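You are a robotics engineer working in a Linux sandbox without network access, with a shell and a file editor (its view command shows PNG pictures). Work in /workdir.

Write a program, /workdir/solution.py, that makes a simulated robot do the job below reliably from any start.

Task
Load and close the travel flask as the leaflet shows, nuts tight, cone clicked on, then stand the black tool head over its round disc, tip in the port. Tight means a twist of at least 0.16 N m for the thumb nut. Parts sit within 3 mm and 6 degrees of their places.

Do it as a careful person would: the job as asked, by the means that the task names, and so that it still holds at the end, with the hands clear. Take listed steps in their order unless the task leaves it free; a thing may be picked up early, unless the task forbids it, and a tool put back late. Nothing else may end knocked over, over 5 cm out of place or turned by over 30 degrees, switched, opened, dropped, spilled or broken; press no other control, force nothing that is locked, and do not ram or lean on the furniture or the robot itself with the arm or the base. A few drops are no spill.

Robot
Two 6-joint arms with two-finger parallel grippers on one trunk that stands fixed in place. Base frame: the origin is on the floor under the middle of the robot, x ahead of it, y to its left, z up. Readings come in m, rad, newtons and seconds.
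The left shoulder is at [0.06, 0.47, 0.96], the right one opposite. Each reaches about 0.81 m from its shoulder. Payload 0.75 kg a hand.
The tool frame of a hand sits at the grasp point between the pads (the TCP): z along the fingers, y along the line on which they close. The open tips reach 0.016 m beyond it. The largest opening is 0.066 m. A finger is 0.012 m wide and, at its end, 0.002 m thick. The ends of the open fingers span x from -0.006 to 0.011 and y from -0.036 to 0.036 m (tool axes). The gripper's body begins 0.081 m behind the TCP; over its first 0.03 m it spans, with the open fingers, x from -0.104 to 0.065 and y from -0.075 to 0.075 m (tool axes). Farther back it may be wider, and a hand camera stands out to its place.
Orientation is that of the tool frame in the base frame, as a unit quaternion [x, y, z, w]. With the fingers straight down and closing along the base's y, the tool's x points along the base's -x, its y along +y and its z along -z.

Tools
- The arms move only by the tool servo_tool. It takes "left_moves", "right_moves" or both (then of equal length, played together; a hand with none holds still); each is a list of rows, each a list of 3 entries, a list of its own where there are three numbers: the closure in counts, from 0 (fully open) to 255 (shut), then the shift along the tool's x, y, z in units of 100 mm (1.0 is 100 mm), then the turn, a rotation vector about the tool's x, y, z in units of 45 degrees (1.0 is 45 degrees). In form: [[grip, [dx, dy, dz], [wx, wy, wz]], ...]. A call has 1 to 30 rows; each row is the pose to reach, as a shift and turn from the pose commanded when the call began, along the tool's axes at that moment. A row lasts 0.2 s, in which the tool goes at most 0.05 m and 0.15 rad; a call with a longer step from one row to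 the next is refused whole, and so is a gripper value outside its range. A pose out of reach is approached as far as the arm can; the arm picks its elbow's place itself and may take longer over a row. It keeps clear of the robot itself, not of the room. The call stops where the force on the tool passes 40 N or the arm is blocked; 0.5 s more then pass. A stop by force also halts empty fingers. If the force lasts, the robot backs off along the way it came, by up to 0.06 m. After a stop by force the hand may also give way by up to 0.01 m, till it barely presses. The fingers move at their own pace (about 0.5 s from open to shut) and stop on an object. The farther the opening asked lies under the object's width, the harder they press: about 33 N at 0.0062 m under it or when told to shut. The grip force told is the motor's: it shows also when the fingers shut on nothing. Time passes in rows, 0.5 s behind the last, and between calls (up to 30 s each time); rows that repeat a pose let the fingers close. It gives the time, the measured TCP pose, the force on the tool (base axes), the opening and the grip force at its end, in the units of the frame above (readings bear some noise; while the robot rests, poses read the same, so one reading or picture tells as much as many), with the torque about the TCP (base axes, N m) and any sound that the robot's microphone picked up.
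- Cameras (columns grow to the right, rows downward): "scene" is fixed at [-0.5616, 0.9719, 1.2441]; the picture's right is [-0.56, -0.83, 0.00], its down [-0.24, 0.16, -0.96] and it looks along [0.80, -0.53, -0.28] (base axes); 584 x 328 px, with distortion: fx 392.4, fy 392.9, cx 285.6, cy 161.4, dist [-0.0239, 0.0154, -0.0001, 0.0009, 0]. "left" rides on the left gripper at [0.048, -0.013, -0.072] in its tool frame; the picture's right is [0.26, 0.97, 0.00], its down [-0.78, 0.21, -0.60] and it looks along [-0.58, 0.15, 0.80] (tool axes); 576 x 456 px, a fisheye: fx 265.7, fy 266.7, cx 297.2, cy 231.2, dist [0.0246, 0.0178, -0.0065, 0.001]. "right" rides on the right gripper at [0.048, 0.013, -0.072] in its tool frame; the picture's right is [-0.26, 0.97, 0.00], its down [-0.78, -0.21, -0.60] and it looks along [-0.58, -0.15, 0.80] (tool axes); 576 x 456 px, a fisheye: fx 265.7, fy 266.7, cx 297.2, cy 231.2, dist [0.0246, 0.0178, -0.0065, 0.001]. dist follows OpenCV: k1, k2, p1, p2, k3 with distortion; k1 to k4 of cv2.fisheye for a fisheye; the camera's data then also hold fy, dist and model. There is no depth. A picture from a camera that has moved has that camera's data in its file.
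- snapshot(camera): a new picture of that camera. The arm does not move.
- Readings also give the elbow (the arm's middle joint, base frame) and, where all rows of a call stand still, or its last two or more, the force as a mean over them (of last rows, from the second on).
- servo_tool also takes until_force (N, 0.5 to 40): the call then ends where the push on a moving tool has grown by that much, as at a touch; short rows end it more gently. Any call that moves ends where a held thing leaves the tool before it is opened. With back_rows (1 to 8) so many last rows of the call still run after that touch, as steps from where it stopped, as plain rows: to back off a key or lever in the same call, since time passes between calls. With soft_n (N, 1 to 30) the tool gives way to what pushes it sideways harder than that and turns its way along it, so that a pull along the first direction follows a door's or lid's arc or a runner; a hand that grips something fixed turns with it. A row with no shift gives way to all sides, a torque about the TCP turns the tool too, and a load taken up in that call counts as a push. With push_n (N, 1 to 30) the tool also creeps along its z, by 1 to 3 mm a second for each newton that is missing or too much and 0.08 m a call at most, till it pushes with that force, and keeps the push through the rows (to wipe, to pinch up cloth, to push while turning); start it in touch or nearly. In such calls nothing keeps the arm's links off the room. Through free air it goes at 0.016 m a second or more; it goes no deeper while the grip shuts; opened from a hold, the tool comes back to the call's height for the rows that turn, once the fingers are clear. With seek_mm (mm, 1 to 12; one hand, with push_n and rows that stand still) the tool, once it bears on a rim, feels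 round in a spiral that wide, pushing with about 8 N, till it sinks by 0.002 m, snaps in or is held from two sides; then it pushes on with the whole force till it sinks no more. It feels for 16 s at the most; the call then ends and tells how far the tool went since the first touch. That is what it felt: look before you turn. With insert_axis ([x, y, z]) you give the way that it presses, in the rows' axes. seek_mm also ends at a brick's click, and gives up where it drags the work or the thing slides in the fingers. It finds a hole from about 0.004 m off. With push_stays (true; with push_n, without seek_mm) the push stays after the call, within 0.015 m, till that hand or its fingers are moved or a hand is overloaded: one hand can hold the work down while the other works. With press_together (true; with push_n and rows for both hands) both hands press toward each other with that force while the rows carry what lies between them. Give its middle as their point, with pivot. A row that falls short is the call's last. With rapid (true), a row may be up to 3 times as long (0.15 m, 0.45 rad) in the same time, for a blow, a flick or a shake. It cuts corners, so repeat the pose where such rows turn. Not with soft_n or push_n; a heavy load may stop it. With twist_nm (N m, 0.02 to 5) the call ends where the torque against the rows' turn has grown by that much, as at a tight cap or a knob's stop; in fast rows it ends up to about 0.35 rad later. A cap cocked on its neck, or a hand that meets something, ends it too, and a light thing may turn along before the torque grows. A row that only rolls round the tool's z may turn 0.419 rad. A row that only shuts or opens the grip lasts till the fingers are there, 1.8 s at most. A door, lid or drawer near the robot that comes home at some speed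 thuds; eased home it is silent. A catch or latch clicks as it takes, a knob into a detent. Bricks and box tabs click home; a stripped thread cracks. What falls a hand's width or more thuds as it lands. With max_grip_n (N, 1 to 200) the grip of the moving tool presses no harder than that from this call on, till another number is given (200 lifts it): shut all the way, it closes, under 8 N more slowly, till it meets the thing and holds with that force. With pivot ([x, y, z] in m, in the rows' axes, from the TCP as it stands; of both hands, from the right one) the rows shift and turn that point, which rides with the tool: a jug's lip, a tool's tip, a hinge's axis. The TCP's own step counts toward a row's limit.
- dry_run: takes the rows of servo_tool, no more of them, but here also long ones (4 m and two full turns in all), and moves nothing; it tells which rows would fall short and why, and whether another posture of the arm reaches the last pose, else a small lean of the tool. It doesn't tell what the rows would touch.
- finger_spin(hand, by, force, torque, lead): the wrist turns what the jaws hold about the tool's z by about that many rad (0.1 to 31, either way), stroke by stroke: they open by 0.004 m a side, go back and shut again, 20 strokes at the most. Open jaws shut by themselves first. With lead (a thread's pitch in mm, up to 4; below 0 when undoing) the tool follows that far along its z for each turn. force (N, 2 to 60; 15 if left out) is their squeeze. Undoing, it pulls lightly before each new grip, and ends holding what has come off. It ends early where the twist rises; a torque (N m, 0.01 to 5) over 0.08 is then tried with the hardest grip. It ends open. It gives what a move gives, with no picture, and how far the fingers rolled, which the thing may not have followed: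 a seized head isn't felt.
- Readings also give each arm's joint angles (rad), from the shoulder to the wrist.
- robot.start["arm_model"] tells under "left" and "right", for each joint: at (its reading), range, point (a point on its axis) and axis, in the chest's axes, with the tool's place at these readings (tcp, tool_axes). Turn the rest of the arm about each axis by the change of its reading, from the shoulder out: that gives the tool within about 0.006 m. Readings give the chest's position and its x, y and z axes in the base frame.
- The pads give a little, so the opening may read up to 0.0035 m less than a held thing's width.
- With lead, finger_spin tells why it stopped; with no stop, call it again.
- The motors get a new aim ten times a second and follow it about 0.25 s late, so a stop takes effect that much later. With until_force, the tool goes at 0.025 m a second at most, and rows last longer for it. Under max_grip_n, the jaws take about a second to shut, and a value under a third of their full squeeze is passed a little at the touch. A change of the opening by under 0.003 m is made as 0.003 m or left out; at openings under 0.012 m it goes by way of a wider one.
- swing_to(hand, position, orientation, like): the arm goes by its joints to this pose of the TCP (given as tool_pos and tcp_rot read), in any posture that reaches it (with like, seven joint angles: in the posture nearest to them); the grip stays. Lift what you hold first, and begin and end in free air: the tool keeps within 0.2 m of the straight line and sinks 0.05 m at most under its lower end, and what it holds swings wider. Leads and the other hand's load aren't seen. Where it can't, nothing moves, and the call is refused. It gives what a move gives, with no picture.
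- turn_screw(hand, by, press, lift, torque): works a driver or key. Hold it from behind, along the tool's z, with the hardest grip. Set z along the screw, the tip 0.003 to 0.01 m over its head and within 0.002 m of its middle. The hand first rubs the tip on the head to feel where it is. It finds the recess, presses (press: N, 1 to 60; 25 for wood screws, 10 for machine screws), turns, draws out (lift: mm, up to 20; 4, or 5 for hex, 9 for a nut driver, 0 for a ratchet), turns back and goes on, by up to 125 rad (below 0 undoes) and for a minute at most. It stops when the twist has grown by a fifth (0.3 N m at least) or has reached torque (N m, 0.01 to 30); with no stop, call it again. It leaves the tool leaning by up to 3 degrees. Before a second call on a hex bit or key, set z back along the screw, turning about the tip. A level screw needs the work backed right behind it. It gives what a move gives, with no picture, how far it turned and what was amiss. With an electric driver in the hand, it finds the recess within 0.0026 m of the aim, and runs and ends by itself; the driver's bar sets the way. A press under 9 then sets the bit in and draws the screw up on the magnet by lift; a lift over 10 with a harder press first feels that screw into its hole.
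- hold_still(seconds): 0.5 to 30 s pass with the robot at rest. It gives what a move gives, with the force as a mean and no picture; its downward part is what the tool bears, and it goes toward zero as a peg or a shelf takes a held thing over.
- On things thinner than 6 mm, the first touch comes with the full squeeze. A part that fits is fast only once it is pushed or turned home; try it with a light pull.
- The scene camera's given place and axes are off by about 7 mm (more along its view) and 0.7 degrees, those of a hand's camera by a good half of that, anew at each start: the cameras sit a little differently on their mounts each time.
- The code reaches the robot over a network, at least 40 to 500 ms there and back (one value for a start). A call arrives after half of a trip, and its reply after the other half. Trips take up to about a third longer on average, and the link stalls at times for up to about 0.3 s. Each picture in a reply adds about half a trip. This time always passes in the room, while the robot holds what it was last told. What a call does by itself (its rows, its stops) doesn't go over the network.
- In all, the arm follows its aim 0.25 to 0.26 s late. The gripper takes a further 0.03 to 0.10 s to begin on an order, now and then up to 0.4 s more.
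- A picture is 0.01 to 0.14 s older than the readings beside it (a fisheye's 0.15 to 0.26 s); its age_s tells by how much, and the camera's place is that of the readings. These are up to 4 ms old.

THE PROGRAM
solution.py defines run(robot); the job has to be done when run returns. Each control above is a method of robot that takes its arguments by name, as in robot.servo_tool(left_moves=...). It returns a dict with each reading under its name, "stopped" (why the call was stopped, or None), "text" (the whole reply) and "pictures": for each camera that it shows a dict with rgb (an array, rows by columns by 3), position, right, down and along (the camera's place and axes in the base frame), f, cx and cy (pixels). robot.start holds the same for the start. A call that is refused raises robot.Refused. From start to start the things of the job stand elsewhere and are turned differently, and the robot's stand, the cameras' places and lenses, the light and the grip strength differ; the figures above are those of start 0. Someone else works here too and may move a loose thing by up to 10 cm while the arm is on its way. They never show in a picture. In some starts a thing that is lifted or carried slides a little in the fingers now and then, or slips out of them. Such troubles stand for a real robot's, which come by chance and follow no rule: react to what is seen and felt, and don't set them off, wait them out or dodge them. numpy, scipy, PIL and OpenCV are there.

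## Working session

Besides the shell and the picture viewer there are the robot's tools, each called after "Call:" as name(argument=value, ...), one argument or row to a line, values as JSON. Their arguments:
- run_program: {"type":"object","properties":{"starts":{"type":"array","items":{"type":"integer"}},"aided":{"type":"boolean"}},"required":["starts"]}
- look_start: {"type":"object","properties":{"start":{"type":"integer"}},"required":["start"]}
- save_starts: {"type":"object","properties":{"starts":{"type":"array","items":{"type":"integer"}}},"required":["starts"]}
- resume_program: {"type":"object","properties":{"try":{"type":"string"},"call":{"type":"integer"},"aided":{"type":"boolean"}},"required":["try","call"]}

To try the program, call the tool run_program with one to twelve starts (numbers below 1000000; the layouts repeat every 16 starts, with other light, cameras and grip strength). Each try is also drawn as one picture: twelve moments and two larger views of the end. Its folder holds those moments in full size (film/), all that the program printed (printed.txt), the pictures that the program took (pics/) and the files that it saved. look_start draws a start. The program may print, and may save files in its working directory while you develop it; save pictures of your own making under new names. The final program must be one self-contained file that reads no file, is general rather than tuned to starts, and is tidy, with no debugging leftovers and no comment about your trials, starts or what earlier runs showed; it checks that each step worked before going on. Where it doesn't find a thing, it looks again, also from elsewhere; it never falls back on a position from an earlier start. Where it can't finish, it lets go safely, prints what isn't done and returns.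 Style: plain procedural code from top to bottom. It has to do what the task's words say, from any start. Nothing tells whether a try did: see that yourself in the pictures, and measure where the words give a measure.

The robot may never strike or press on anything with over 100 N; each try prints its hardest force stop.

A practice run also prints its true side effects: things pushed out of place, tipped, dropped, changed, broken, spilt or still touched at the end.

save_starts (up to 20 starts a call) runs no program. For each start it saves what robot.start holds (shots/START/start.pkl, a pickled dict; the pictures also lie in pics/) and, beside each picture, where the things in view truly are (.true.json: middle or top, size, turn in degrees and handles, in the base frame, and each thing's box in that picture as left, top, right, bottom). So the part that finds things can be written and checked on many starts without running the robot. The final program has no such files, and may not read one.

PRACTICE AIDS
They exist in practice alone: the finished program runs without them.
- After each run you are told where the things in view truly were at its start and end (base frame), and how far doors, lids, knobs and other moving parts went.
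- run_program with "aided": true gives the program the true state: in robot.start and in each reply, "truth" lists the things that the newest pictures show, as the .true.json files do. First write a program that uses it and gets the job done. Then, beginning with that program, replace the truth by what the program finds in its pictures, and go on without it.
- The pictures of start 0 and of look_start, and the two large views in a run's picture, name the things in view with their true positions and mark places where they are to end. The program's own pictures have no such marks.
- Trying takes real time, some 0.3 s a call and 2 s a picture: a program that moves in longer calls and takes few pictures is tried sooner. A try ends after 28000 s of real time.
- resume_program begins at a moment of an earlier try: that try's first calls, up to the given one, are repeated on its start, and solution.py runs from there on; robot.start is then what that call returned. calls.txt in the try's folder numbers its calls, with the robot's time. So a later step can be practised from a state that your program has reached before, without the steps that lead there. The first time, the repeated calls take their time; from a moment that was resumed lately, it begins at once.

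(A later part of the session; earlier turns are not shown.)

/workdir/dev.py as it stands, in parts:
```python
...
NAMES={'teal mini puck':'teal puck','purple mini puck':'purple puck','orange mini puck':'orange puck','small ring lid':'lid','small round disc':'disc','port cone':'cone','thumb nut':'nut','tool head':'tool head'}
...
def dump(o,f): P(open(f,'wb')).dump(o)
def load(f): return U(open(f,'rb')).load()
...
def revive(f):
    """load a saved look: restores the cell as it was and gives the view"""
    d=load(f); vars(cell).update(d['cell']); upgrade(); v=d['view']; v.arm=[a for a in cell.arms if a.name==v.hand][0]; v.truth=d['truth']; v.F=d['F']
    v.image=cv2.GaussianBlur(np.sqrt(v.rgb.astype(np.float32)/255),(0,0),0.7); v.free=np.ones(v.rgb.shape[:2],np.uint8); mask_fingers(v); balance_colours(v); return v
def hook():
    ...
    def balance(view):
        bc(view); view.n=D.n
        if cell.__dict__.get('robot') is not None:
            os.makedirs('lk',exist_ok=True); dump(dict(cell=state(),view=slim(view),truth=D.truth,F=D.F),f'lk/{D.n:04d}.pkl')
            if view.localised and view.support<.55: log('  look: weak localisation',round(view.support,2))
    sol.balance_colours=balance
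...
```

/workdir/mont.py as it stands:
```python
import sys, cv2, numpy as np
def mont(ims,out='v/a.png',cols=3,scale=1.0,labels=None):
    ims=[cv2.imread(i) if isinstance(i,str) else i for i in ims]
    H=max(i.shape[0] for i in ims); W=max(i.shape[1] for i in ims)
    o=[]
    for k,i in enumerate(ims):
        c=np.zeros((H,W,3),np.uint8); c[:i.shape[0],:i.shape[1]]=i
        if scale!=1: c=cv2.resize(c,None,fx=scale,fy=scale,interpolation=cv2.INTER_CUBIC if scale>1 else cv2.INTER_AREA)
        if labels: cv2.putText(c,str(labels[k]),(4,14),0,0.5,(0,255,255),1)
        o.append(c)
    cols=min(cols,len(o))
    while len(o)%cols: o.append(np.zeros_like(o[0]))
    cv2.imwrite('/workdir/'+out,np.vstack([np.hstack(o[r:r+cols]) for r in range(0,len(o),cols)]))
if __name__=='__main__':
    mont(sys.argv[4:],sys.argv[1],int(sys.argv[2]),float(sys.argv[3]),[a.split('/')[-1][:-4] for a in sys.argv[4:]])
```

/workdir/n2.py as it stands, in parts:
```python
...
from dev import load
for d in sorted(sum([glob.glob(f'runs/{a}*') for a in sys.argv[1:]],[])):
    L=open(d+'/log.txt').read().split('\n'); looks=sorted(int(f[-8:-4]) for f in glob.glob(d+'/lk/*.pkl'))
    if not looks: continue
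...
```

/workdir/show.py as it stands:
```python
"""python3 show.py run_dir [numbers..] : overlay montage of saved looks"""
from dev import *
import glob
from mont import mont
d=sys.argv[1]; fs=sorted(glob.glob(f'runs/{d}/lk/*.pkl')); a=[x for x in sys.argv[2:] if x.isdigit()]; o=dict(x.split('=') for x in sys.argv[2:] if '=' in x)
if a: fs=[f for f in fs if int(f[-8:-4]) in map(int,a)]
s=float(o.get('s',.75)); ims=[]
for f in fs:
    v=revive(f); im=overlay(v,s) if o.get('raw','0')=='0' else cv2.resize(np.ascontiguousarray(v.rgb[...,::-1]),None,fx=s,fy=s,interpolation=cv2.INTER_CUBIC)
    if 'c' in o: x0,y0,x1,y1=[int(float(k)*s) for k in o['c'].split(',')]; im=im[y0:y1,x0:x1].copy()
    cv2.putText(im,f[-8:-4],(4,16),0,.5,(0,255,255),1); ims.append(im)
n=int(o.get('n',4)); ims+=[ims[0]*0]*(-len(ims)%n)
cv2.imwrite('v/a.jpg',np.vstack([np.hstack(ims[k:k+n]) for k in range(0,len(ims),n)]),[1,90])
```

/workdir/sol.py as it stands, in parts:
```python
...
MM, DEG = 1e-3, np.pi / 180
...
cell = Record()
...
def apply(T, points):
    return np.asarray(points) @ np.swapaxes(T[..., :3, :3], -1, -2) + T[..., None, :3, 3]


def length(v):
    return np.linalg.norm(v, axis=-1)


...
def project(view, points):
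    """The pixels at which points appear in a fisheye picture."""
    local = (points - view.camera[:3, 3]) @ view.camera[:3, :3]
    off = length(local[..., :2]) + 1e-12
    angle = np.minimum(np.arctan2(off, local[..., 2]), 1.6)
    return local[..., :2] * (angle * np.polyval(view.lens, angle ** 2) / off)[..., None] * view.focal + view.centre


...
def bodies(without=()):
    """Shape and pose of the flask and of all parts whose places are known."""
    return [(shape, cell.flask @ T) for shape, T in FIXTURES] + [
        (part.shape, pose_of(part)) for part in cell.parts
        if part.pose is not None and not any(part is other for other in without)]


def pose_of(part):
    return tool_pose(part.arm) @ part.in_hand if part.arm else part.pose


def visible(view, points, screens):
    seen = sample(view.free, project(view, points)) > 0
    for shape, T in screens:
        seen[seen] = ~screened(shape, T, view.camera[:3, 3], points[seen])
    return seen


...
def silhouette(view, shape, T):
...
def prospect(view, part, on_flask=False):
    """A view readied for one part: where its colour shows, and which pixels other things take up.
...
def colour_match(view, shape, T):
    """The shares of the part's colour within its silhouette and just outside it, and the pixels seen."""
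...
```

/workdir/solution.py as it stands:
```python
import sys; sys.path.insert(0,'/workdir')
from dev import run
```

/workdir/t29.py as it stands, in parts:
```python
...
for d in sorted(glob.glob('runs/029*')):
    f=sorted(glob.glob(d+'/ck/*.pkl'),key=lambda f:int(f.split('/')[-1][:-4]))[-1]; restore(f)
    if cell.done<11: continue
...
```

Call:
run_program(
  starts=[30000,30003,30005,30006,30009],
  aided=true,
)

```text
start 30000: the program ran to its end; ended at 650 s after 282 calls; force stops 0; side effects: none; picture: runs/035_start30000/film.png
truly, at the start (base frame, m): orange mini puck middle [0.44, -0.128, 0.83], turned -180.0 degrees; purple mini puck middle [0.51, -0.209, 0.828], turned 44.0 degrees; teal mini puck middle [0.337, -0.16, 0.83], turned -90.0 degrees; small ring lid middle [0.415, 0.405, 0.814], turned -90.0 degrees; small round disc middle [0.46, -0.005, 0.818], turned -90.0 degrees; tool head middle [0.605, -0.004, 0.825], turned 147.0 degrees; thumb nut middle [0.292, -0.094, 0.812], turned 88.0 degrees; thumb nut middle [0.498, -0.115, 0.815], turned -50.0 degrees; port cone middle [0.347, 0.025, 0.821], turned -90.0 degrees; travel flask middle [0.415, 0.18, 0.864], turned -90.0 degrees; flask board middle [0.415, 0.155, 0.808], turned -90.0 degrees
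truly, at the end (base frame, m): orange mini puck middle [0.44, -0.128, 0.83], turned -180.0 degrees; purple mini puck middle [0.51, -0.211, 0.828], turned 43.0 degrees; teal mini puck middle [0.337, -0.16, 0.83], turned -90.0 degrees; small ring lid middle [0.413, 0.182, 0.902], turned -90.0 degrees; small round disc middle [0.46, -0.005, 0.818], turned -90.0 degrees; tool head middle [0.605, -0.004, 0.825], turned 147.0 degrees; thumb nut middle [0.292, -0.094, 0.812], turned 88.0 degrees; thumb nut middle [0.412, 0.265, 0.915], turned 60.0 degrees; port cone middle [0.347, 0.025, 0.821], turned -90.0 degrees; right shutter lamp middle [0.549, -0.376, 0.885], turned -90.0 degrees; small spot lamp middle [0.598, -0.515, 0.943], turned -90.0 degrees; x-ray lamp middle [0.564, -0.3, 0.885], turned -90.0 degrees; right mirror knob middle [0.695, -0.453, 1.033], turned to 40.0 degrees (shut -150.0, open 150.0); flask leaflet middle [0.434, 0.759, 0.933], turned -91.0 degrees; white sample pin middle [0.59, 0.434, 0.831], turned -90.0 degrees; yellow sample pin middle [0.598, 0.457, 0.831], turned -90.0 degrees
truly, parts that move: x-ray off button slides from 0 (shut) to 3 (open) mm: -0 at the start, -0 to -0 on the way, -0 at the end; left shutter button slides from 0 (shut) to 3 (open) mm: -0 at the start, -0 to -0 on the way, -0 at the end; scan button slides from 0 (shut) to 3 (open) mm: -0 at the start, -0 to -0 on the way, -0 at the end; right shutter button slides from 0 (shut) to 3 (open) mm: -0 at the start, -0 to -0 on the way, -0 at the end; voltage dial turns from 0 (shut) to 270 (open) degrees: 270 at the start, 270 to 270 on the way, 270 at the end; x-ray start button slides from 0 (shut) to 3 (open) mm: -0 at the start, -0 to -0 on the way, -0 at the end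; cream cable tag turns from -70 (shut) to 70 (open) degrees: -0 at the start, -0 to -0 on the way, -0 at the end; yellow cable tag turns from -70 (shut) to 70 (open) degrees: 0 at the start, 0 to 0 on the way, 0 at the end
Stopped: test over. Not done: tighten the first nut.

start 30003: the program ran to its end; ended at 562 s after 255 calls; force stops 0; side effects: none; picture: runs/035_start30003/film.png
truly, at the start (base frame, m): orange mini puck middle [0.415, -0.16, 0.83], turned -90.0 degrees; purple mini puck middle [0.537, -0.18, 0.828], turned -33.0 degrees; teal mini puck middle [0.337, -0.16, 0.83], turned -90.0 degrees; small ring lid middle [0.415, 0.405, 0.814], turned -90.0 degrees; small round disc middle [0.46, -0.005, 0.818], turned -90.0 degrees; tool head middle [0.605, -0.004, 0.825], turned 147.0 degrees; thumb nut middle [0.295, -0.057, 0.81], turned -112.0 degrees; thumb nut middle [0.412, -0.105, 0.815], turned 0.0 degrees; port cone middle [0.313, 0.034, 0.821], turned -95.0 degrees; travel flask middle [0.415, 0.18, 0.864], turned -90.0 degrees; flask board middle [0.415, 0.155, 0.808], turned -90.0 degrees; x-ray lamp middle [0.564, -0.3, 0.885], turned -90.0 degrees; left shutter lamp middle [0.602, -0.223, 0.885], turned -90.0 degrees; right shutter lamp middle [0.549, -0.376, 0.885], turned -90.0 degrees; left mirror knob middle [0.69, -0.238, 1.039], turned to 0.0 degrees (shut -150.0, open 150.0); scan button middle [0.738, 0.1, 0.863], slid to -0.0 (shut 0.0, open 0.003)
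truly, at the end (base frame, m): orange mini puck middle [0.415, -0.16, 0.83], turned -90.0 degrees; purple mini puck middle [0.538, -0.18, 0.827], turned -33.0 degrees; teal mini puck middle [0.337, -0.16, 0.83], turned -90.0 degrees; small ring lid middle [0.412, 0.183, 0.902], turned -89.0 degrees; small round disc middle [0.46, -0.005, 0.818], turned -90.0 degrees; tool head middle [0.605, -0.004, 0.825], turned 147.0 degrees; thumb nut middle [0.295, -0.057, 0.81], turned -112.0 degrees; thumb nut middle [0.41, 0.266, 0.915], turned 15.0 degrees; port cone middle [0.313, 0.034, 0.821], turned -95.0 degrees; right shutter lamp middle [0.549, -0.376, 0.885], turned -90.0 degrees; small spot lamp middle [0.598, -0.516, 0.943], turned -90.0 degrees; x-ray lamp middle [0.564, -0.3, 0.885], turned -90.0 degrees; right mirror knob middle [0.695, -0.454, 1.033], turned to 40.0 degrees (shut -150.0, open 150.0); flask leaflet middle [0.392, 0.744, 0.933], turned -90.0 degrees; white sample pin middle [0.59, 0.433, 0.831], turned -90.0 degrees; yellow sample pin middle [0.598, 0.457, 0.831], turned -90.0 degrees
truly, parts that move: left mirror knob turns from -150 (shut) to 150 (open) degrees: 0 at the start, 0 to 0 on the way, 0 at the end; scan button slides from 0 (shut) to 3 (open) mm: -0 at the start, -0 to -0 on the way, -0 at the end; cream cable tag turns from -70 (shut) to 70 (open) degrees: -0 at the start, -0 to -0 on the way, -0 at the end; yellow cable tag turns from -70 (shut) to 70 (open) degrees: 0 at the start, 0 to 0 on the way, 0 at the end; right mirror knob turns from -150 (shut) to 150 (open) degrees: 40 at the start, 40 to 40 on the way, 40 at the end; x-ray start button slides from 0 (shut) to 3 (open) mm: -0 at the start, -0 to -0 on the way, -0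 at the end; left shutter button slides from 0 (shut) to 3 (open) mm: -0 at the start, -0 to -0 on the way, -0 at the end; right shutter button slides from 0 (shut) to 3 (open) mm: -0 at the start, -0 to -0 on the way, -0 at the end
Stopped: test over. Not done: tighten the first nut.

start 30005: the program ran to its end; ended at 157 s after 71 calls; force stops 0; side effects: none; picture: runs/035_start30005/film.png
truly, at the start (base frame, m): orange mini puck middle [0.365, -0.208, 0.829], turned 101.0 degrees; purple mini puck middle [0.481, -0.173, 0.83], turned -99.0 degrees; teal mini puck middle [0.296, -0.095, 0.828], turned -172.0 degrees; small ring lid middle [0.415, 0.405, 0.814], turned -90.0 degrees; small round disc middle [0.46, -0.005, 0.818], turned -90.0 degrees; tool head middle [0.605, -0.004, 0.825], turned 147.0 degrees; thumb nut middle [0.285, -0.034, 0.812], turned 92.0 degrees; thumb nut middle [0.414, -0.091, 0.815], turned -124.0 degrees; port cone middle [0.347, 0.025, 0.821], turned -90.0 degrees; travel flask middle [0.415, 0.18, 0.864], turned -90.0 degrees; flask board middle [0.415, 0.155, 0.808], turned -90.0 degrees; x-ray lamp middle [0.564, -0.3, 0.885], turned -90.0 degrees; left shutter lamp middle [0.602, -0.223, 0.885], turned -90.0 degrees; right shutter lamp middle [0.549, -0.376, 0.885], turned -90.0 degrees; left mirror knob middle [0.69, -0.237, 1.039], turned to 0.0 degrees (shut -150.0, open 150.0); cream cable tag middle [0.368, -0.554, 0.834], turned to -0.0 degrees (shut -70.0, open 70.0)
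truly, at the end (base frame, m): orange mini puck middle [0.365, -0.208, 0.829], turned 101.0 degrees; purple mini puck middle [0.481, -0.173, 0.83], turned -99.0 degrees; teal mini puck middle [0.296, -0.095, 0.828], turned -172.0 degrees; small ring lid middle [0.415, 0.405, 0.814], turned -90.0 degrees; small round disc middle [0.46, -0.005, 0.818], turned -90.0 degrees; tool head middle [0.605, -0.004, 0.825], turned 147.0 degrees; thumb nut middle [0.285, -0.034, 0.812], turned 92.0 degrees; thumb nut middle [0.414, -0.091, 0.815], turned -124.0 degrees; port cone middle [0.347, 0.025, 0.821], turned -90.0 degrees; right shutter lamp middle [0.549, -0.376, 0.885], turned -90.0 degrees; small spot lamp middle [0.598, -0.515, 0.943], turned -90.0 degrees; x-ray lamp middle [0.564, -0.3, 0.885], turned -90.0 degrees; right mirror knob middle [0.695, -0.453, 1.033], turned to 40.0 degrees (shut -150.0, open 150.0); flask leaflet middle [0.428, 0.761, 0.933], turned -87.0 degrees; white sample pin middle [0.59, 0.434, 0.831], turned -90.0 degrees; yellow sample pin middle [0.598, 0.457, 0.831], turned -90.0 degrees
truly, parts that move: left mirror knob turns from -150 (shut) to 150 (open) degrees: 0 at the start, 0 to 0 on the way, 0 at the end; cream cable tag turns from -70 (shut) to 70 (open) degrees: -0 at the start, -0 to -0 on the way, -0 at the end; yellow cable tag turns from -70 (shut) to 70 (open) degrees: 0 at the start, 0 to 0 on the way, 0 at the end; right mirror knob turns from -150 (shut) to 150 (open) degrees: 40 at the start, 40 to 40 on the way, 40 at the end; scan button slides from 0 (shut) to 3 (open) mm: -0 at the start, -0 to -0 on the way, -0 at the end; right shutter button slides from 0 (shut) to 3 (open) mm: -0 at the start, -0 to -0 on the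 way, -0 at the end; x-ray off button slides from 0 (shut) to 3 (open) mm: -0 at the start, -0 to -0 on the way, -0 at the end; left shutter button slides from 0 (shut) to 3 (open) mm: -0 at the start, -0 to -0 on the way, -0 at the end
Stopped: the orange puck was not found. Not done: find the parts, lay the lid on, tighten the first nut.

start 30006: the program ran to its end; ended at 555 s after 254 calls; force stops 0; side effects: none; picture: runs/035_start30006/film.png
truly, at the start (base frame, m): orange mini puck middle [0.415, -0.16, 0.83], turned -90.0 degrees; purple mini puck middle [0.486, -0.209, 0.828], turned 68.0 degrees; teal mini puck middle [0.307, -0.12, 0.83], turned 178.0 degrees; small ring lid middle [0.415, 0.405, 0.814], turned -90.0 degrees; small round disc middle [0.484, 0.006, 0.818], turned -173.0 degrees; tool head middle [0.605, -0.004, 0.825], turned 147.0 degrees; thumb nut middle [0.379, -0.052, 0.815], turned 90.0 degrees; thumb nut middle [0.489, -0.133, 0.815], turned 150.0 degrees; port cone middle [0.306, 0.022, 0.821], turned 179.0 degrees; travel flask middle [0.415, 0.18, 0.864], turned -90.0 degrees; x-ray lamp middle [0.564, -0.3, 0.885], turned -90.0 degrees; left shutter lamp middle [0.602, -0.223, 0.885], turned -90.0 degrees; flask board middle [0.415, 0.155, 0.808], turned -90.0 degrees; right shutter lamp middle [0.549, -0.376, 0.885], turned -90.0 degrees; left mirror knob middle [0.69, -0.238, 1.039], turned to 0.0 degrees (shut -150.0, open 150.0); cream cable tag middle [0.368, -0.554, 0.834], turned to -0.0 degrees (shut -70.0, open 70.0)
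truly, at the end (base frame, m): orange mini puck middle [0.415, -0.16, 0.83], turned -90.0 degrees; purple mini puck middle [0.486, -0.21, 0.828], turned 68.0 degrees; teal mini puck middle [0.307, -0.12, 0.83], turned 178.0 degrees; small ring lid middle [0.412, 0.186, 0.902], turned -87.0 degrees; small round disc middle [0.484, 0.006, 0.818], turned -173.0 degrees; tool head middle [0.605, -0.004, 0.825], turned 147.0 degrees; thumb nut middle [0.379, -0.052, 0.815], turned 90.0 degrees; thumb nut middle [0.408, 0.268, 0.915], turned -178.0 degrees; port cone middle [0.306, 0.022, 0.821], turned 179.0 degrees; right shutter lamp middle [0.549, -0.376, 0.885], turned -90.0 degrees; small spot lamp middle [0.598, -0.516, 0.943], turned -90.0 degrees; x-ray lamp middle [0.564, -0.3, 0.885], turned -90.0 degrees; right mirror knob middle [0.695, -0.454, 1.033], turned to 40.0 degrees (shut -150.0, open 150.0); flask leaflet middle [0.422, 0.748, 0.933], turned -90.0 degrees; white sample pin middle [0.59, 0.433, 0.831], turned -90.0 degrees; yellow sample pin middle [0.598, 0.457, 0.831], turned -90.0 degrees
truly, parts that move: left mirror knob turns from -150 (shut) to 150 (open) degrees: 0 at the start, 0 to 0 on the way, 0 at the end; cream cable tag turns from -70 (shut) to 70 (open) degrees: -0 at the start, -0 to -0 on the way, -0 at the end; yellow cable tag turns from -70 (shut) to 70 (open) degrees: 0 at the start, 0 to 0 on the way, 0 at the end; x-ray off button slides from 0 (shut) to 3 (open) mm: -0 at the start, -0 to -0 on the way, -0 at the end; left shutter button slides from 0 (shut) to 3 (open) mm: -0 at the start, -0 to -0 on the way, -0 at the end; right mirror knob turns from -150 (shut) to 150 (open) degrees: 40 at the start, 40 to 40 on the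 way, 40 at the end; scan button slides from 0 (shut) to 3 (open) mm: -0 at the start, -0 to -0 on the way, -0 at the end; right shutter button slides from 0 (shut) to 3 (open) mm: -0 at the start, -0 to -0 on the way, -0 at the end
Stopped: test over. Not done: tighten the first nut.

start 30009: the program ran to its end; ended at 678 s after 252 calls; force stops 0; side effects: none; picture: runs/035_start30009/film.png
truly, at the start (base frame, m): orange mini puck middle [0.401, -0.186, 0.83], turned 35.0 degrees; purple mini puck middle [0.493, -0.16, 0.83], turned -90.0 degrees; teal mini puck middle [0.325, -0.169, 0.83], turned -178.0 degrees; small ring lid middle [0.415, 0.405, 0.814], turned -90.0 degrees; small round disc middle [0.46, -0.005, 0.818], turned -90.0 degrees; tool head middle [0.605, -0.004, 0.825], turned 147.0 degrees; thumb nut middle [0.443, -0.088, 0.815], turned -157.0 degrees; thumb nut middle [0.376, -0.052, 0.815], turned -19.0 degrees; port cone middle [0.314, 0.025, 0.821], turned 150.0 degrees; x-ray lamp middle [0.564, -0.3, 0.885], turned -90.0 degrees; right shutter lamp middle [0.549, -0.376, 0.885], turned -90.0 degrees; left shutter lamp middle [0.602, -0.223, 0.885], turned -90.0 degrees; left mirror knob middle [0.69, -0.238, 1.039], turned to 0.0 degrees (shut -150.0, open 150.0); travel flask middle [0.415, 0.18, 0.864], turned -90.0 degrees; flask board middle [0.415, 0.155, 0.808], turned -90.0 degrees; right mirror knob middle [0.695, -0.454, 1.033], turned to 40.0 degrees (shut -150.0, open 150.0)
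truly, at the end (base frame, m): orange mini puck middle [0.401, -0.186, 0.83], turned 35.0 degrees; purple mini puck middle [0.493, -0.16, 0.83], turned -90.0 degrees; teal mini puck middle [0.325, -0.169, 0.83], turned -178.0 degrees; small ring lid middle [0.414, 0.181, 0.902], turned -90.0 degrees; small round disc middle [0.46, -0.005, 0.818], turned -90.0 degrees; tool head middle [0.605, -0.004, 0.825], turned 147.0 degrees; thumb nut middle [0.443, -0.088, 0.815], turned -157.0 degrees; thumb nut middle [0.414, 0.265, 0.915], turned -12.0 degrees; port cone middle [0.314, 0.025, 0.821], turned 150.0 degrees; right shutter lamp middle [0.549, -0.376, 0.885], turned -90.0 degrees; small spot lamp middle [0.598, -0.516, 0.943], turned -90.0 degrees; x-ray lamp middle [0.564, -0.3, 0.885], turned -90.0 degrees; right mirror knob middle [0.695, -0.454, 1.033], turned to 40.0 degrees (shut -150.0, open 150.0); white sample pin middle [0.59, 0.433, 0.831], turned -90.0 degrees; flask leaflet middle [0.431, 0.774, 0.933], turned -89.0 degrees; yellow sample pin middle [0.598, 0.457, 0.831], turned -90.0 degrees
truly, parts that move: left mirror knob turns from -150 (shut) to 150 (open) degrees: 0 at the start, 0 to 0 on the way, 0 at the end; right mirror knob turns from -150 (shut) to 150 (open) degrees: 40 at the start, 40 to 40 on the way, 40 at the end; cream cable tag turns from -70 (shut) to 70 (open) degrees: -0 at the start, -0 to -0 on the way, -0 at the end; yellow cable tag turns from -70 (shut) to 70 (open) degrees: 0 at the start, 0 to 0 on the way, 0 at the end; scan button slides from 0 (shut) to 3 (open) mm: -0 at the start, -0 to -0 on the way, -0 at the end; right shutter button slides from 0 (shut) to 3 (open) mm: -0 at the start, -0 to -0 on the way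, -0 at the end; left shutter button slides from 0 (shut) to 3 (open) mm: -0 at the start, -0 to -0 on the way, -0 at the end
Stopped: test over. Not done: tighten the first nut.
```

```bash
cd /workdir && cp final.py solution.py; for d in runs/035_start3000[0369]; do echo "## $d"; grep REC $d/log.txt | python3 -c "
import sys
L=[l.split('REC ')[1].split() for l in sys.stdin]; y0=float(L[0][1]); prev=None; o=''
for l in L[1:]:
    a=(y0-float(l[1])+180)%360-180
    if l[0]!=prev: o+='\n'+l[0]+f' (F {l[5]} w {l[6]} flask {l[7:]}): '
    prev=l[0]; o+=f'{a:.0f}/{float(l[2]):.0f}/{float(l[4])*100:.0f} '
print(o)"; grep -E 'finger_spin' $d/log.txt | cut -c1-330; done
```

```text
## runs/035_start30000

normal (F 32.8 w 0.0227 flask ['-89.0', '-2.0', '1.0']): -38/-146/35 
extra (F 32.8 w 0.0227 flask ['-89.0', '-2.0', '1.0']): -37/-145/32 -35/-145/34 -34/-145/37 
openback (F 0.0 w 0.0426 flask ['-89.0', '-2.0', '1.0']): -34/-86/-10 -34/-88/-8 -34/-90/-8 -34/-92/-9 
back (F 33.0 w 0.0227 flask ['-89.0', '-2.0', '1.0']): -35/-94/-19 -35/-97/-16 -35/-99/-10 -35/-101/-17 -36/-104/-24 -36/-106/-22 -37/-108/-25 -38/-110/-26 -40/-113/-27 -75/-148/-7 
fwd (F 33.4 w 0.0224 flask ['-89.0', '-2.0', '1.0']): -56/-129/16 -54/-126/17 -53/-124/16 -51/-122/12 -50/-120/18 -48/-117/23 -46/-115/27 -45/-113/26 -43/-111/27 -42/-108/31 -40/-106/24 -39/-104/30 -38/-102/40 -36/-100/34 -36/-97/29 -35/-95/30 -35/-92/22 -35/-90/23 -35/-88/20 -35/-85/24 -34/-83/27 -34/-81/30 -34/-78/11 -34/-76/9 
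loose (F 25.3 w 0.0 flask ['-89.0', '-2.0', '2.0']): -34/-88/7 
spin0.16 (F 25.4 w 0.0 flask ['-89.0', '-2.0', '2.0']): -34/-88/8 
spin0.2 (F 26.1 w 0.0 flask ['-89.0', '-2.0', '2.0']): -34/-88/9 
spin0.3 (F 25.2 w 0.0 flask ['-89.0', '-2.0', '2.0']): -34/-88/8 
[277 638s]   ! finger_spin the jaws are shut, and hold nothing | fingers rolled: 0.0 strokes: 0 stopped: the jaws are shut, and hold nothing
[278 640s]   ! finger_spin the jaws are shut, and hold nothing | fingers rolled: 0.0 strokes: 0 stopped: the jaws are shut, and hold nothing
[279 643s]   ! finger_spin the jaws are shut, and hold nothing | fingers rolled: 0.0 strokes: 0 stopped: the jaws are shut, and hold nothing
## runs/035_start30003

normal (F 33.2 w 0.0227 flask ['-88.0', '-2.0', '2.0']): 28/-148/27 
extra (F 33.3 w 0.0227 flask ['-88.0', '-2.0', '2.0']): 31/-144/25 32/-143/30 33/-143/31 
openback (F 0.1 w 0.0425 flask ['-88.0', '-3.0', '2.0']): 33/-85/-10 33/-87/-10 33/-90/-4 33/-92/-4 
back (F 32.7 w 0.0229 flask ['-88.0', '-3.0', '2.0']): 33/-93/-22 33/-96/-17 33/-98/-2 33/-100/-21 32/-102/-23 32/-105/-24 31/-107/-30 29/-109/-27 27/-111/-26 -8/-146/-8 
fwd (F 33.1 w 0.0225 flask ['-88.0', '-3.0', '2.0']): 10/-128/17 11/-126/15 14/-123/17 15/-121/17 17/-119/20 19/-116/17 20/-114/20 22/-112/20 23/-110/29 25/-107/27 26/-105/28 28/-103/24 29/-100/27 30/-98/31 31/-96/32 31/-93/22 31/-91/11 31/-89/16 32/-86/15 32/-84/18 32/-82/31 32/-80/28 32/-77/7 32/-75/10 
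loose (F 26.1 w 0.0 flask ['-88.0', '-2.0', '3.0']): 33/-88/3 
spin0.16 (F 25.8 w 0.0 flask ['-88.0', '-2.0', '3.0']): 33/-88/4 
spin0.2 (F 26.0 w 0.0 flask ['-88.0', '-2.0', '3.0']): 33/-88/8 
spin0.3 (F 25.7 w 0.0 flask ['-88.0', '-2.0', '3.0']): 33/-88/1 
[250 550s]   ! finger_spin the jaws are shut, and hold nothing | fingers rolled: 0.0 strokes: 0 stopped: the jaws are shut, and hold nothing
[251 552s]   ! finger_spin the jaws are shut, and hold nothing | fingers rolled: 0.0 strokes: 0 stopped: the jaws are shut, and hold nothing
[252 554s]   ! finger_spin the jaws are shut, and hold nothing | fingers rolled: 0.0 strokes: 0 stopped: the jaws are shut, and hold nothing
## runs/035_start30006

normal (F 32.7 w 0.0225 flask ['-89.0', '-1.0', '1.0']): 27/-138/28 
extra (F 30.9 w 0.0224 flask ['-89.0', '-1.0', '1.0']): 28/-141/32 29/-141/28 30/-141/26 
openback (F 0.0 w 0.0425 flask ['-89.0', '-1.0', '1.0']): 30/-82/-9 30/-85/-9 30/-87/-4 30/-89/-10 
back (F 31.8 w 0.0225 flask ['-89.0', '-2.0', '2.0']): 30/-91/-24 30/-94/-20 30/-95/-21 29/-98/-25 29/-100/-19 29/-103/-20 28/-104/-26 26/-107/-23 24/-109/-23 -11/-144/-12 
fwd (F 31.8 w 0.0225 flask ['-88.0', '-2.0', '2.0']): 8/-125/14 9/-123/20 12/-121/18 14/-119/19 16/-117/22 18/-114/16 20/-112/27 22/-110/22 23/-108/27 25/-105/22 27/-103/29 28/-101/31 29/-99/32 30/-96/33 30/-94/27 31/-91/24 31/-89/24 31/-87/27 31/-85/23 32/-82/17 32/-80/27 32/-78/32 33/-76/32 33/-73/35 
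loose (F 32.1 w 0.0121 flask ['-86.0', '-3.0', '5.0']): 27/-129/-9 
spin0.16 (F 24.8 w 0.0 flask ['-86.0', '-2.0', '5.0']): 32/-93/-3 
spin0.2 (F 25.7 w 0.0 flask ['-86.0', '-2.0', '5.0']): 32/-93/0 
spin0.3 (F 25.1 w 0.0 flask ['-86.0', '-2.0', '5.0']): 32/-93/3 
[249 545s]   ! finger_spin the grip shut on nothing | fingers rolled: 0.0 strokes: 1 stopped: the grip shut on nothing
[250 547s]   ! finger_spin the jaws are shut, and hold nothing | fingers rolled: 0.0 strokes: 0 stopped: the jaws are shut, and hold nothing
[251 549s]   ! finger_spin the jaws are shut, and hold nothing | fingers rolled: 0.0 strokes: 0 stopped: the jaws are shut, and hold nothing
## runs/035_start30009

normal (F 33.4 w 0.0225 flask ['-89.0', '-1.0', '1.0']): 45/-138/23 
extra (F 32.9 w 0.0225 flask ['-89.0', '-1.0', '1.0']): 48/-140/27 49/-140/27 50/-141/34 
openback (F 0.0 w 0.0422 flask ['-89.0', '-1.0', '1.0']): 50/-81/-5 50/-83/-7 50/-86/-2 50/-89/-9 
back (F 33.1 w 0.0225 flask ['-89.0', '-1.0', '1.0']): 50/-90/-30 49/-93/-23 49/-95/-21 48/-97/-20 48/-100/-19 48/-102/-22 47/-104/-27 46/-107/-23 44/-109/-21 9/-143/-9 
fwd (F 33.0 w 0.0225 flask ['-89.0', '-1.0', '1.0']): 28/-125/15 30/-123/13 32/-120/18 34/-118/20 36/-116/17 39/-113/27 40/-111/24 42/-109/25 43/-107/32 45/-105/32 46/-102/36 48/-100/34 48/-98/34 49/-96/28 49/-93/29 50/-90/28 50/-88/25 50/-86/21 51/-83/20 51/-81/30 51/-79/27 52/-77/33 52/-75/35 53/-73/42 
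loose (F 33.2 w 0.0225 flask ['-89.0', '-1.0', '1.0']): 27/-128/-16 
spin0.16 (F 0.0 w 0.0655 flask ['-89.0', '-1.0', '1.0']): 40/-49/-8 
spin0.2 (F 0.0 w 0.0355 flask ['-89.0', '-1.0', '2.0']): 48/-11/-11 
spin0.3 (F 0.1 w 0.0659 flask ['-89.0', '-1.0', '2.0']): 54/82/-7 
[247 615s]   ! finger_spin the twist at the wrist rose to the torque asked for | fingers rolled: 0.314 strokes: 2 stopped: the twist at the wrist rose to the torque asked for
[248 627s]   ! finger_spin the twist at the wrist rose to the torque asked for | fingers rolled: 0.227 strokes: 2 stopped: the twist at the wrist rose to the torque asked for
[249 669s]   ! finger_spin the twist at the wrist rose to the torque asked for | fingers rolled: 0.576 strokes: 2 stopped: the twist at the wrist rose to the torque asked for
```

```bash
cd /workdir && cut -c1-200 runs/035_start30005/log.txt | head -40; ls runs/035_start30005/lk; python3 show.py 035_start30005 n=3 s=0.75
```

```text
[0 0s] cwd /workdir/runs/035_start30005
[0 0s] rings  -1 [2 1 0] [80.3 88.9 88.9]
[0 0s] == checkpoint 0 find the flask
[13 22s] flask  [-0.1 -0.1 -0.2 -0.  -0.  -0.2] sup 0.69 n 556
[40 84s] search orange puck 
[43 91s] search orange puck 
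[46 96s] search orange puck [ -50.2 -364.2   26. ] lean 94.8 az -90 sup 0.47 col 0.07 n 117
[49 101s] search orange puck [ -50.2 -364.2   26. ] lean 94.8 az -90 sup 0.47 col 0.07 n 117
[54 116s] search orange puck [207.4 268.7  -7.5] lean 0.0 az -98 sup 0.54 col 0.12 n 124
[57 121s] search orange puck [189.2 267.   -8. ] lean 0.0 az 109 sup 0.52 col 0.11 n 226
[60 128s] search orange puck [185.2 262.2   4.2] lean 30.4 az -124 sup 0.50 col 0.12 n 353
[63 134s] search orange puck [189.8 261.6  -7.9] lean 0.0 az -12 sup 0.50 col 0.12 n 366
[67 145s] search orange puck [185.4 258.1   2.3] lean 25.0 az -140 sup 0.49 col 0.13 n 359
[70 151s] search orange puck [188.1 267.   -7.8] lean 0.0 az 48 sup 0.52 col 0.11 n 246
[70 151s] FAILED find the parts Trouble('the orange puck was not found') ['survey', 'search']
[71 156s] END calls 71 clock 156.5 cpu 20 real 209 MB 260
0000.pkl
0013.pkl
0025.pkl
0028.pkl
0031.pkl
0034.pkl
0037.pkl
0040.pkl
0043.pkl
0046.pkl
0049.pkl
0054.pkl
0057.pkl
0060.pkl
0063.pkl
0067.pkl
0070.pkl
```

View /workdir/v/a.jpg

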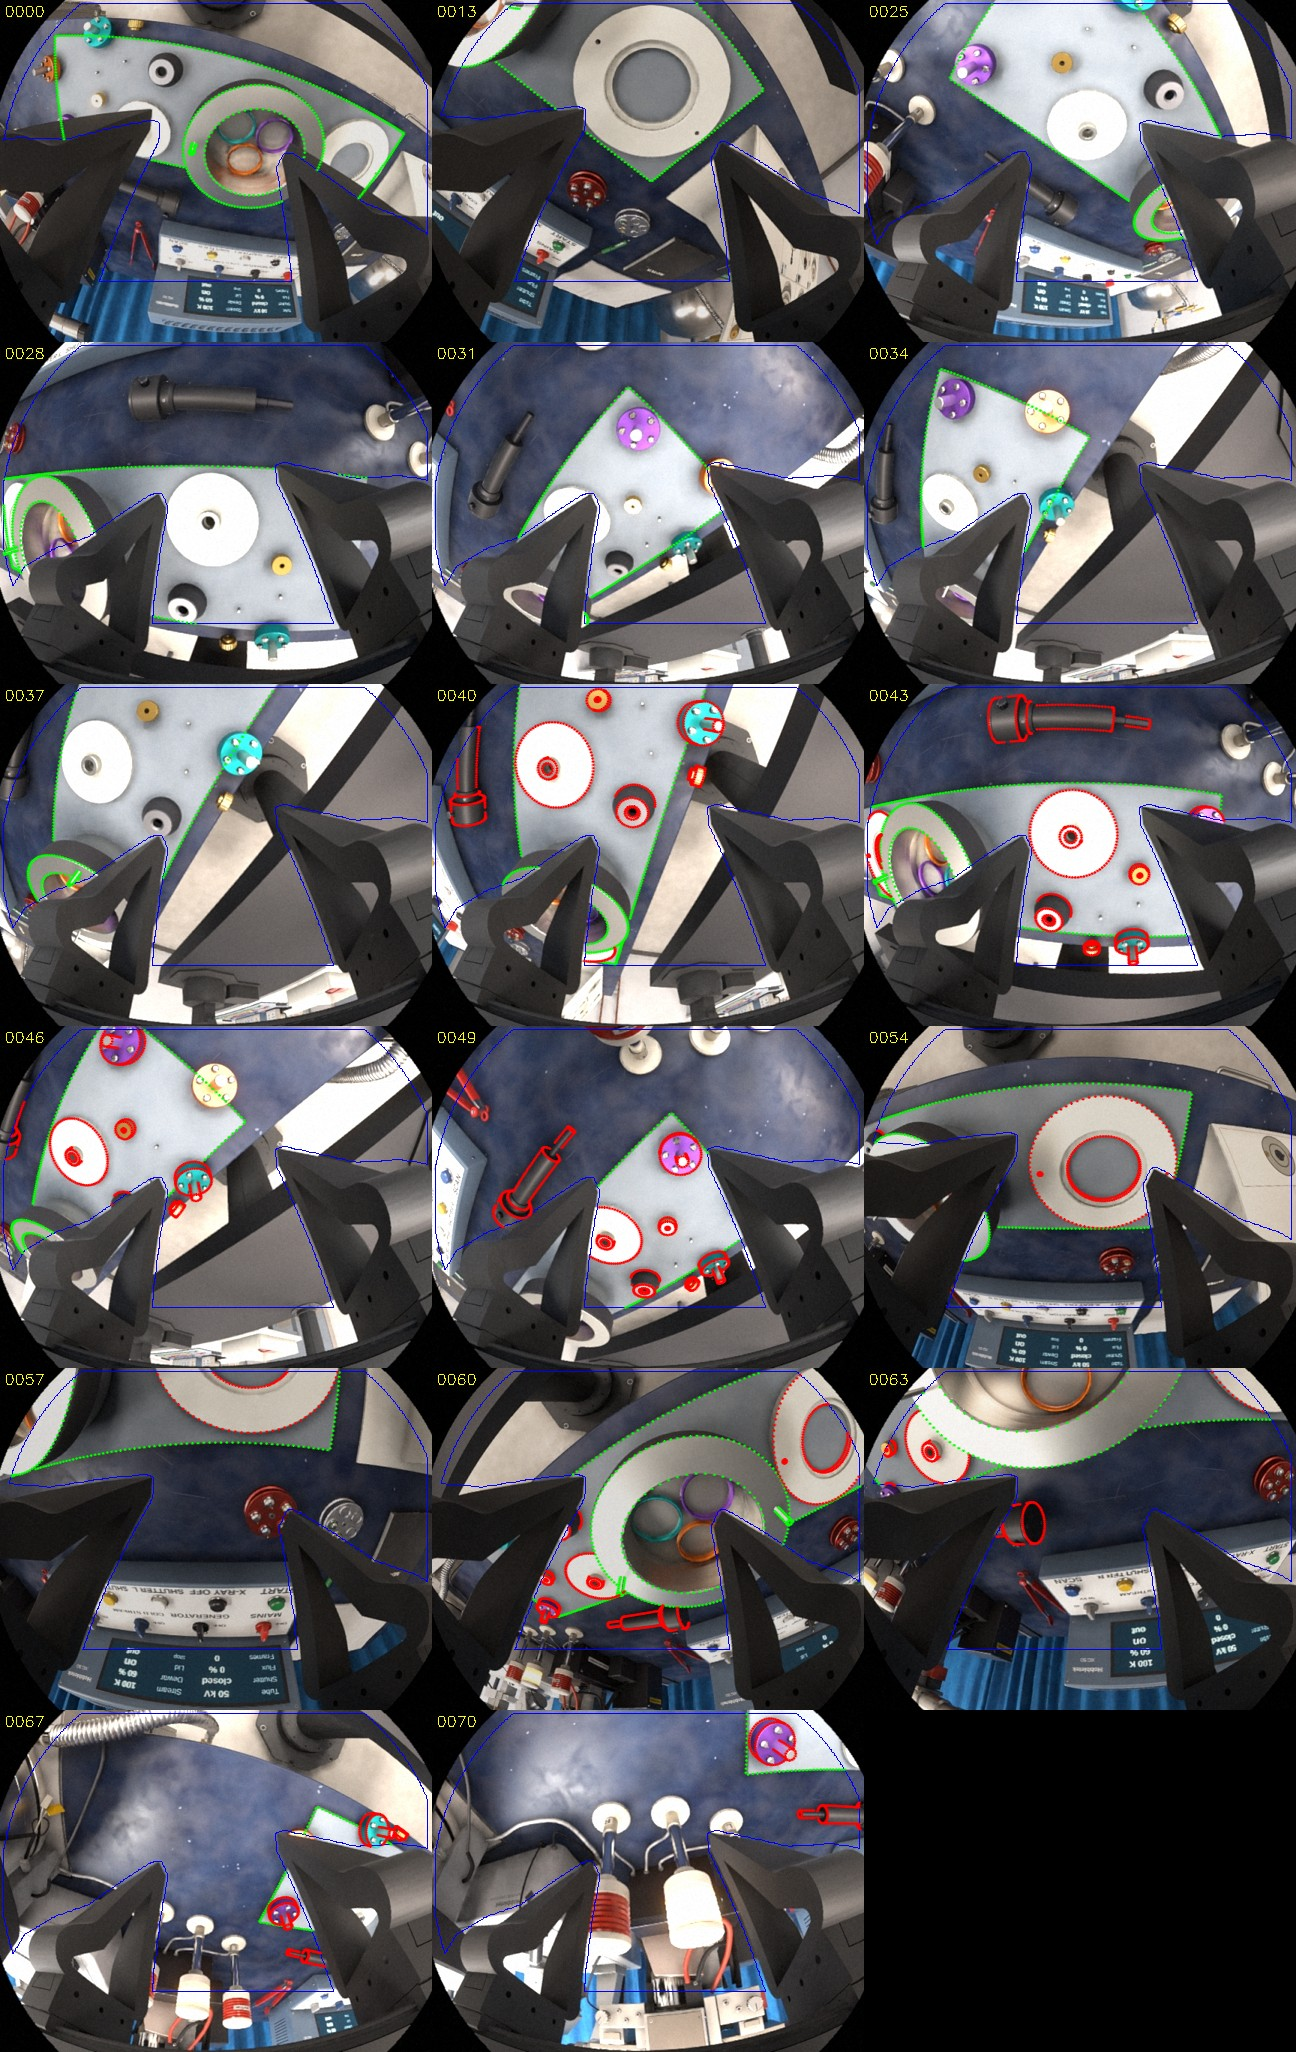

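```bash
cd /workdir
ls -d runs/*/lk | wc -l; ls runs/*/lk/*.pkl | wc -l; du -sh runs; df -h /workdir | tail -1
cat > c1.py <<'E'
"""colour match of every known loose part in every saved look -> c1.pkl"""
import glob,pickle,sys
from dev import *
out=[]
for d in sorted(sum([glob.glob(f'runs/{a}*') for a in sys.argv[1:]],[])):
    cks=sorted(glob.glob(d+'/ck/*.pkl'),key=lambda f:int(f.split('/')[-1][:-4]))
    if len(cks)<2: continue
    first={p.name:p.pose for p in load(cks[1])['cell']['parts']}; n1=int(cks[1].split('/')[-1][:-4])
    for f in sorted(glob.glob(d+'/lk/*.pkl'))[1:]:
        n=int(f[-8:-4])
        try: v=revive(f)
        except Exception as e: print(f,repr(e)); break
        if not getattr(v,'localised',0): continue
        if n<=n1:
            for p in cell.parts: p.pose=first[p.name]
        for p in cell.parts:
            if p.pose is None or p.colour in('white','black') or p.seated and n%4: continue
            T=pose_of(p); c=(T@p.shape.middle)[:3,3]
            tr=[t for k,ts in v.truth.items() if k in NAMES and p.name.endswith(NAMES[k]) for t in ts]
            if not tr or v.F is None or min(length(t['centre']-v.F-c) for t in tr)>4*MM or length(c-v.camera[:3,3])>.3: continue
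            if visible(v,apply(T,p.shape.skin),bodies([p])).mean()<.7: continue
            s=prospect(v,p); i,a,area=colour_match(s,p.shape,T); m=silhouette(v,p.shape,T)&v.free
            u=project(v,c[None])[0]; r=1.5*p.shape.size*v.focal[0]/length(c-v.camera[:3,3])
            M=np.array([[r/40,0,u[0]-r],[0,r/40,u[1]-r]]); crop=cv2.warpAffine(v.rgb,M,(80,80),flags=cv2.WARP_INVERSE_MAP|cv2.INTER_LINEAR)
            out.append(dict(f=f,name=p.name,colour=p.colour,inside=i,around=a,crop=crop,mask=cv2.warpAffine(m,M,(80,80),flags=cv2.WARP_INVERSE_MAP|cv2.INTER_NEAREST),board=v.arm.board_colour,held=p.arm is not None,seated=p.seated))
    print(d,len(out),flush=True)
pickle.dump(out,open('c1_%s.pkl'%sys.argv[1],'wb'))
E
export OMP_NUM_THREADS=1; (timeout 560 python3 c1.py 033 035 032 > o0.txt 2>&1 &  timeout 560 python3 c1.py 030 029 > o1.txt 2>&1; wait); tail -n 3 o0.txt o1.txt
```

```text
89
7271
9.5G	runs
/dev/vda        252G   11G   71G  14% /
==> o0.txt <==
runs/035_start30003 1747
runs/035_start30006 1771
runs/035_start30009 1803

==> o1.txt <==
runs/030_start93 1936
runs/030_start94 2026
runs/030_start95 2141
```

```bash
cd /workdir && cat > c2.py <<'E'
import pickle,numpy as np,cv2
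O=pickle.load(open('c1_033.pkl','rb'))+pickle.load(open('c1_030.pkl','rb'))
rows=[]
for c in('orange','teal','purple','brass'):
    o=sorted([x for x in O if x['colour']==c and not x['seated'] and not x['held']],key=lambda x:x['inside']-x['around']); v=np.array([x['inside']-x['around'] for x in o])
    print(c,len(o),np.percentile(v,[0,1,3,10,50]).round(2),(v<.2).sum())
    for k in(0,15):
        t=[]
        for x in o[k:k+15]:
            im=np.ascontiguousarray(x['crop'][...,::-1]); cv2.putText(im,'%.2f'%(x['inside']-x['around']),(0,9),0,.35,(0,255,0),1); t.append(im)
        rows.append(np.hstack(t))
cv2.imwrite('v/a.jpg',np.vstack(rows),[1,92])
E
python3 c2.py
```

```text
orange 557 [0.21 0.3  0.36 0.47 0.74] 0
teal 281 [0.4  0.49 0.56 0.61 0.69] 0
purple 358 [0.4  0.41 0.49 0.62 0.73] 0
brass 1440 [0.31 0.38 0.46 0.57 0.84] 0
```

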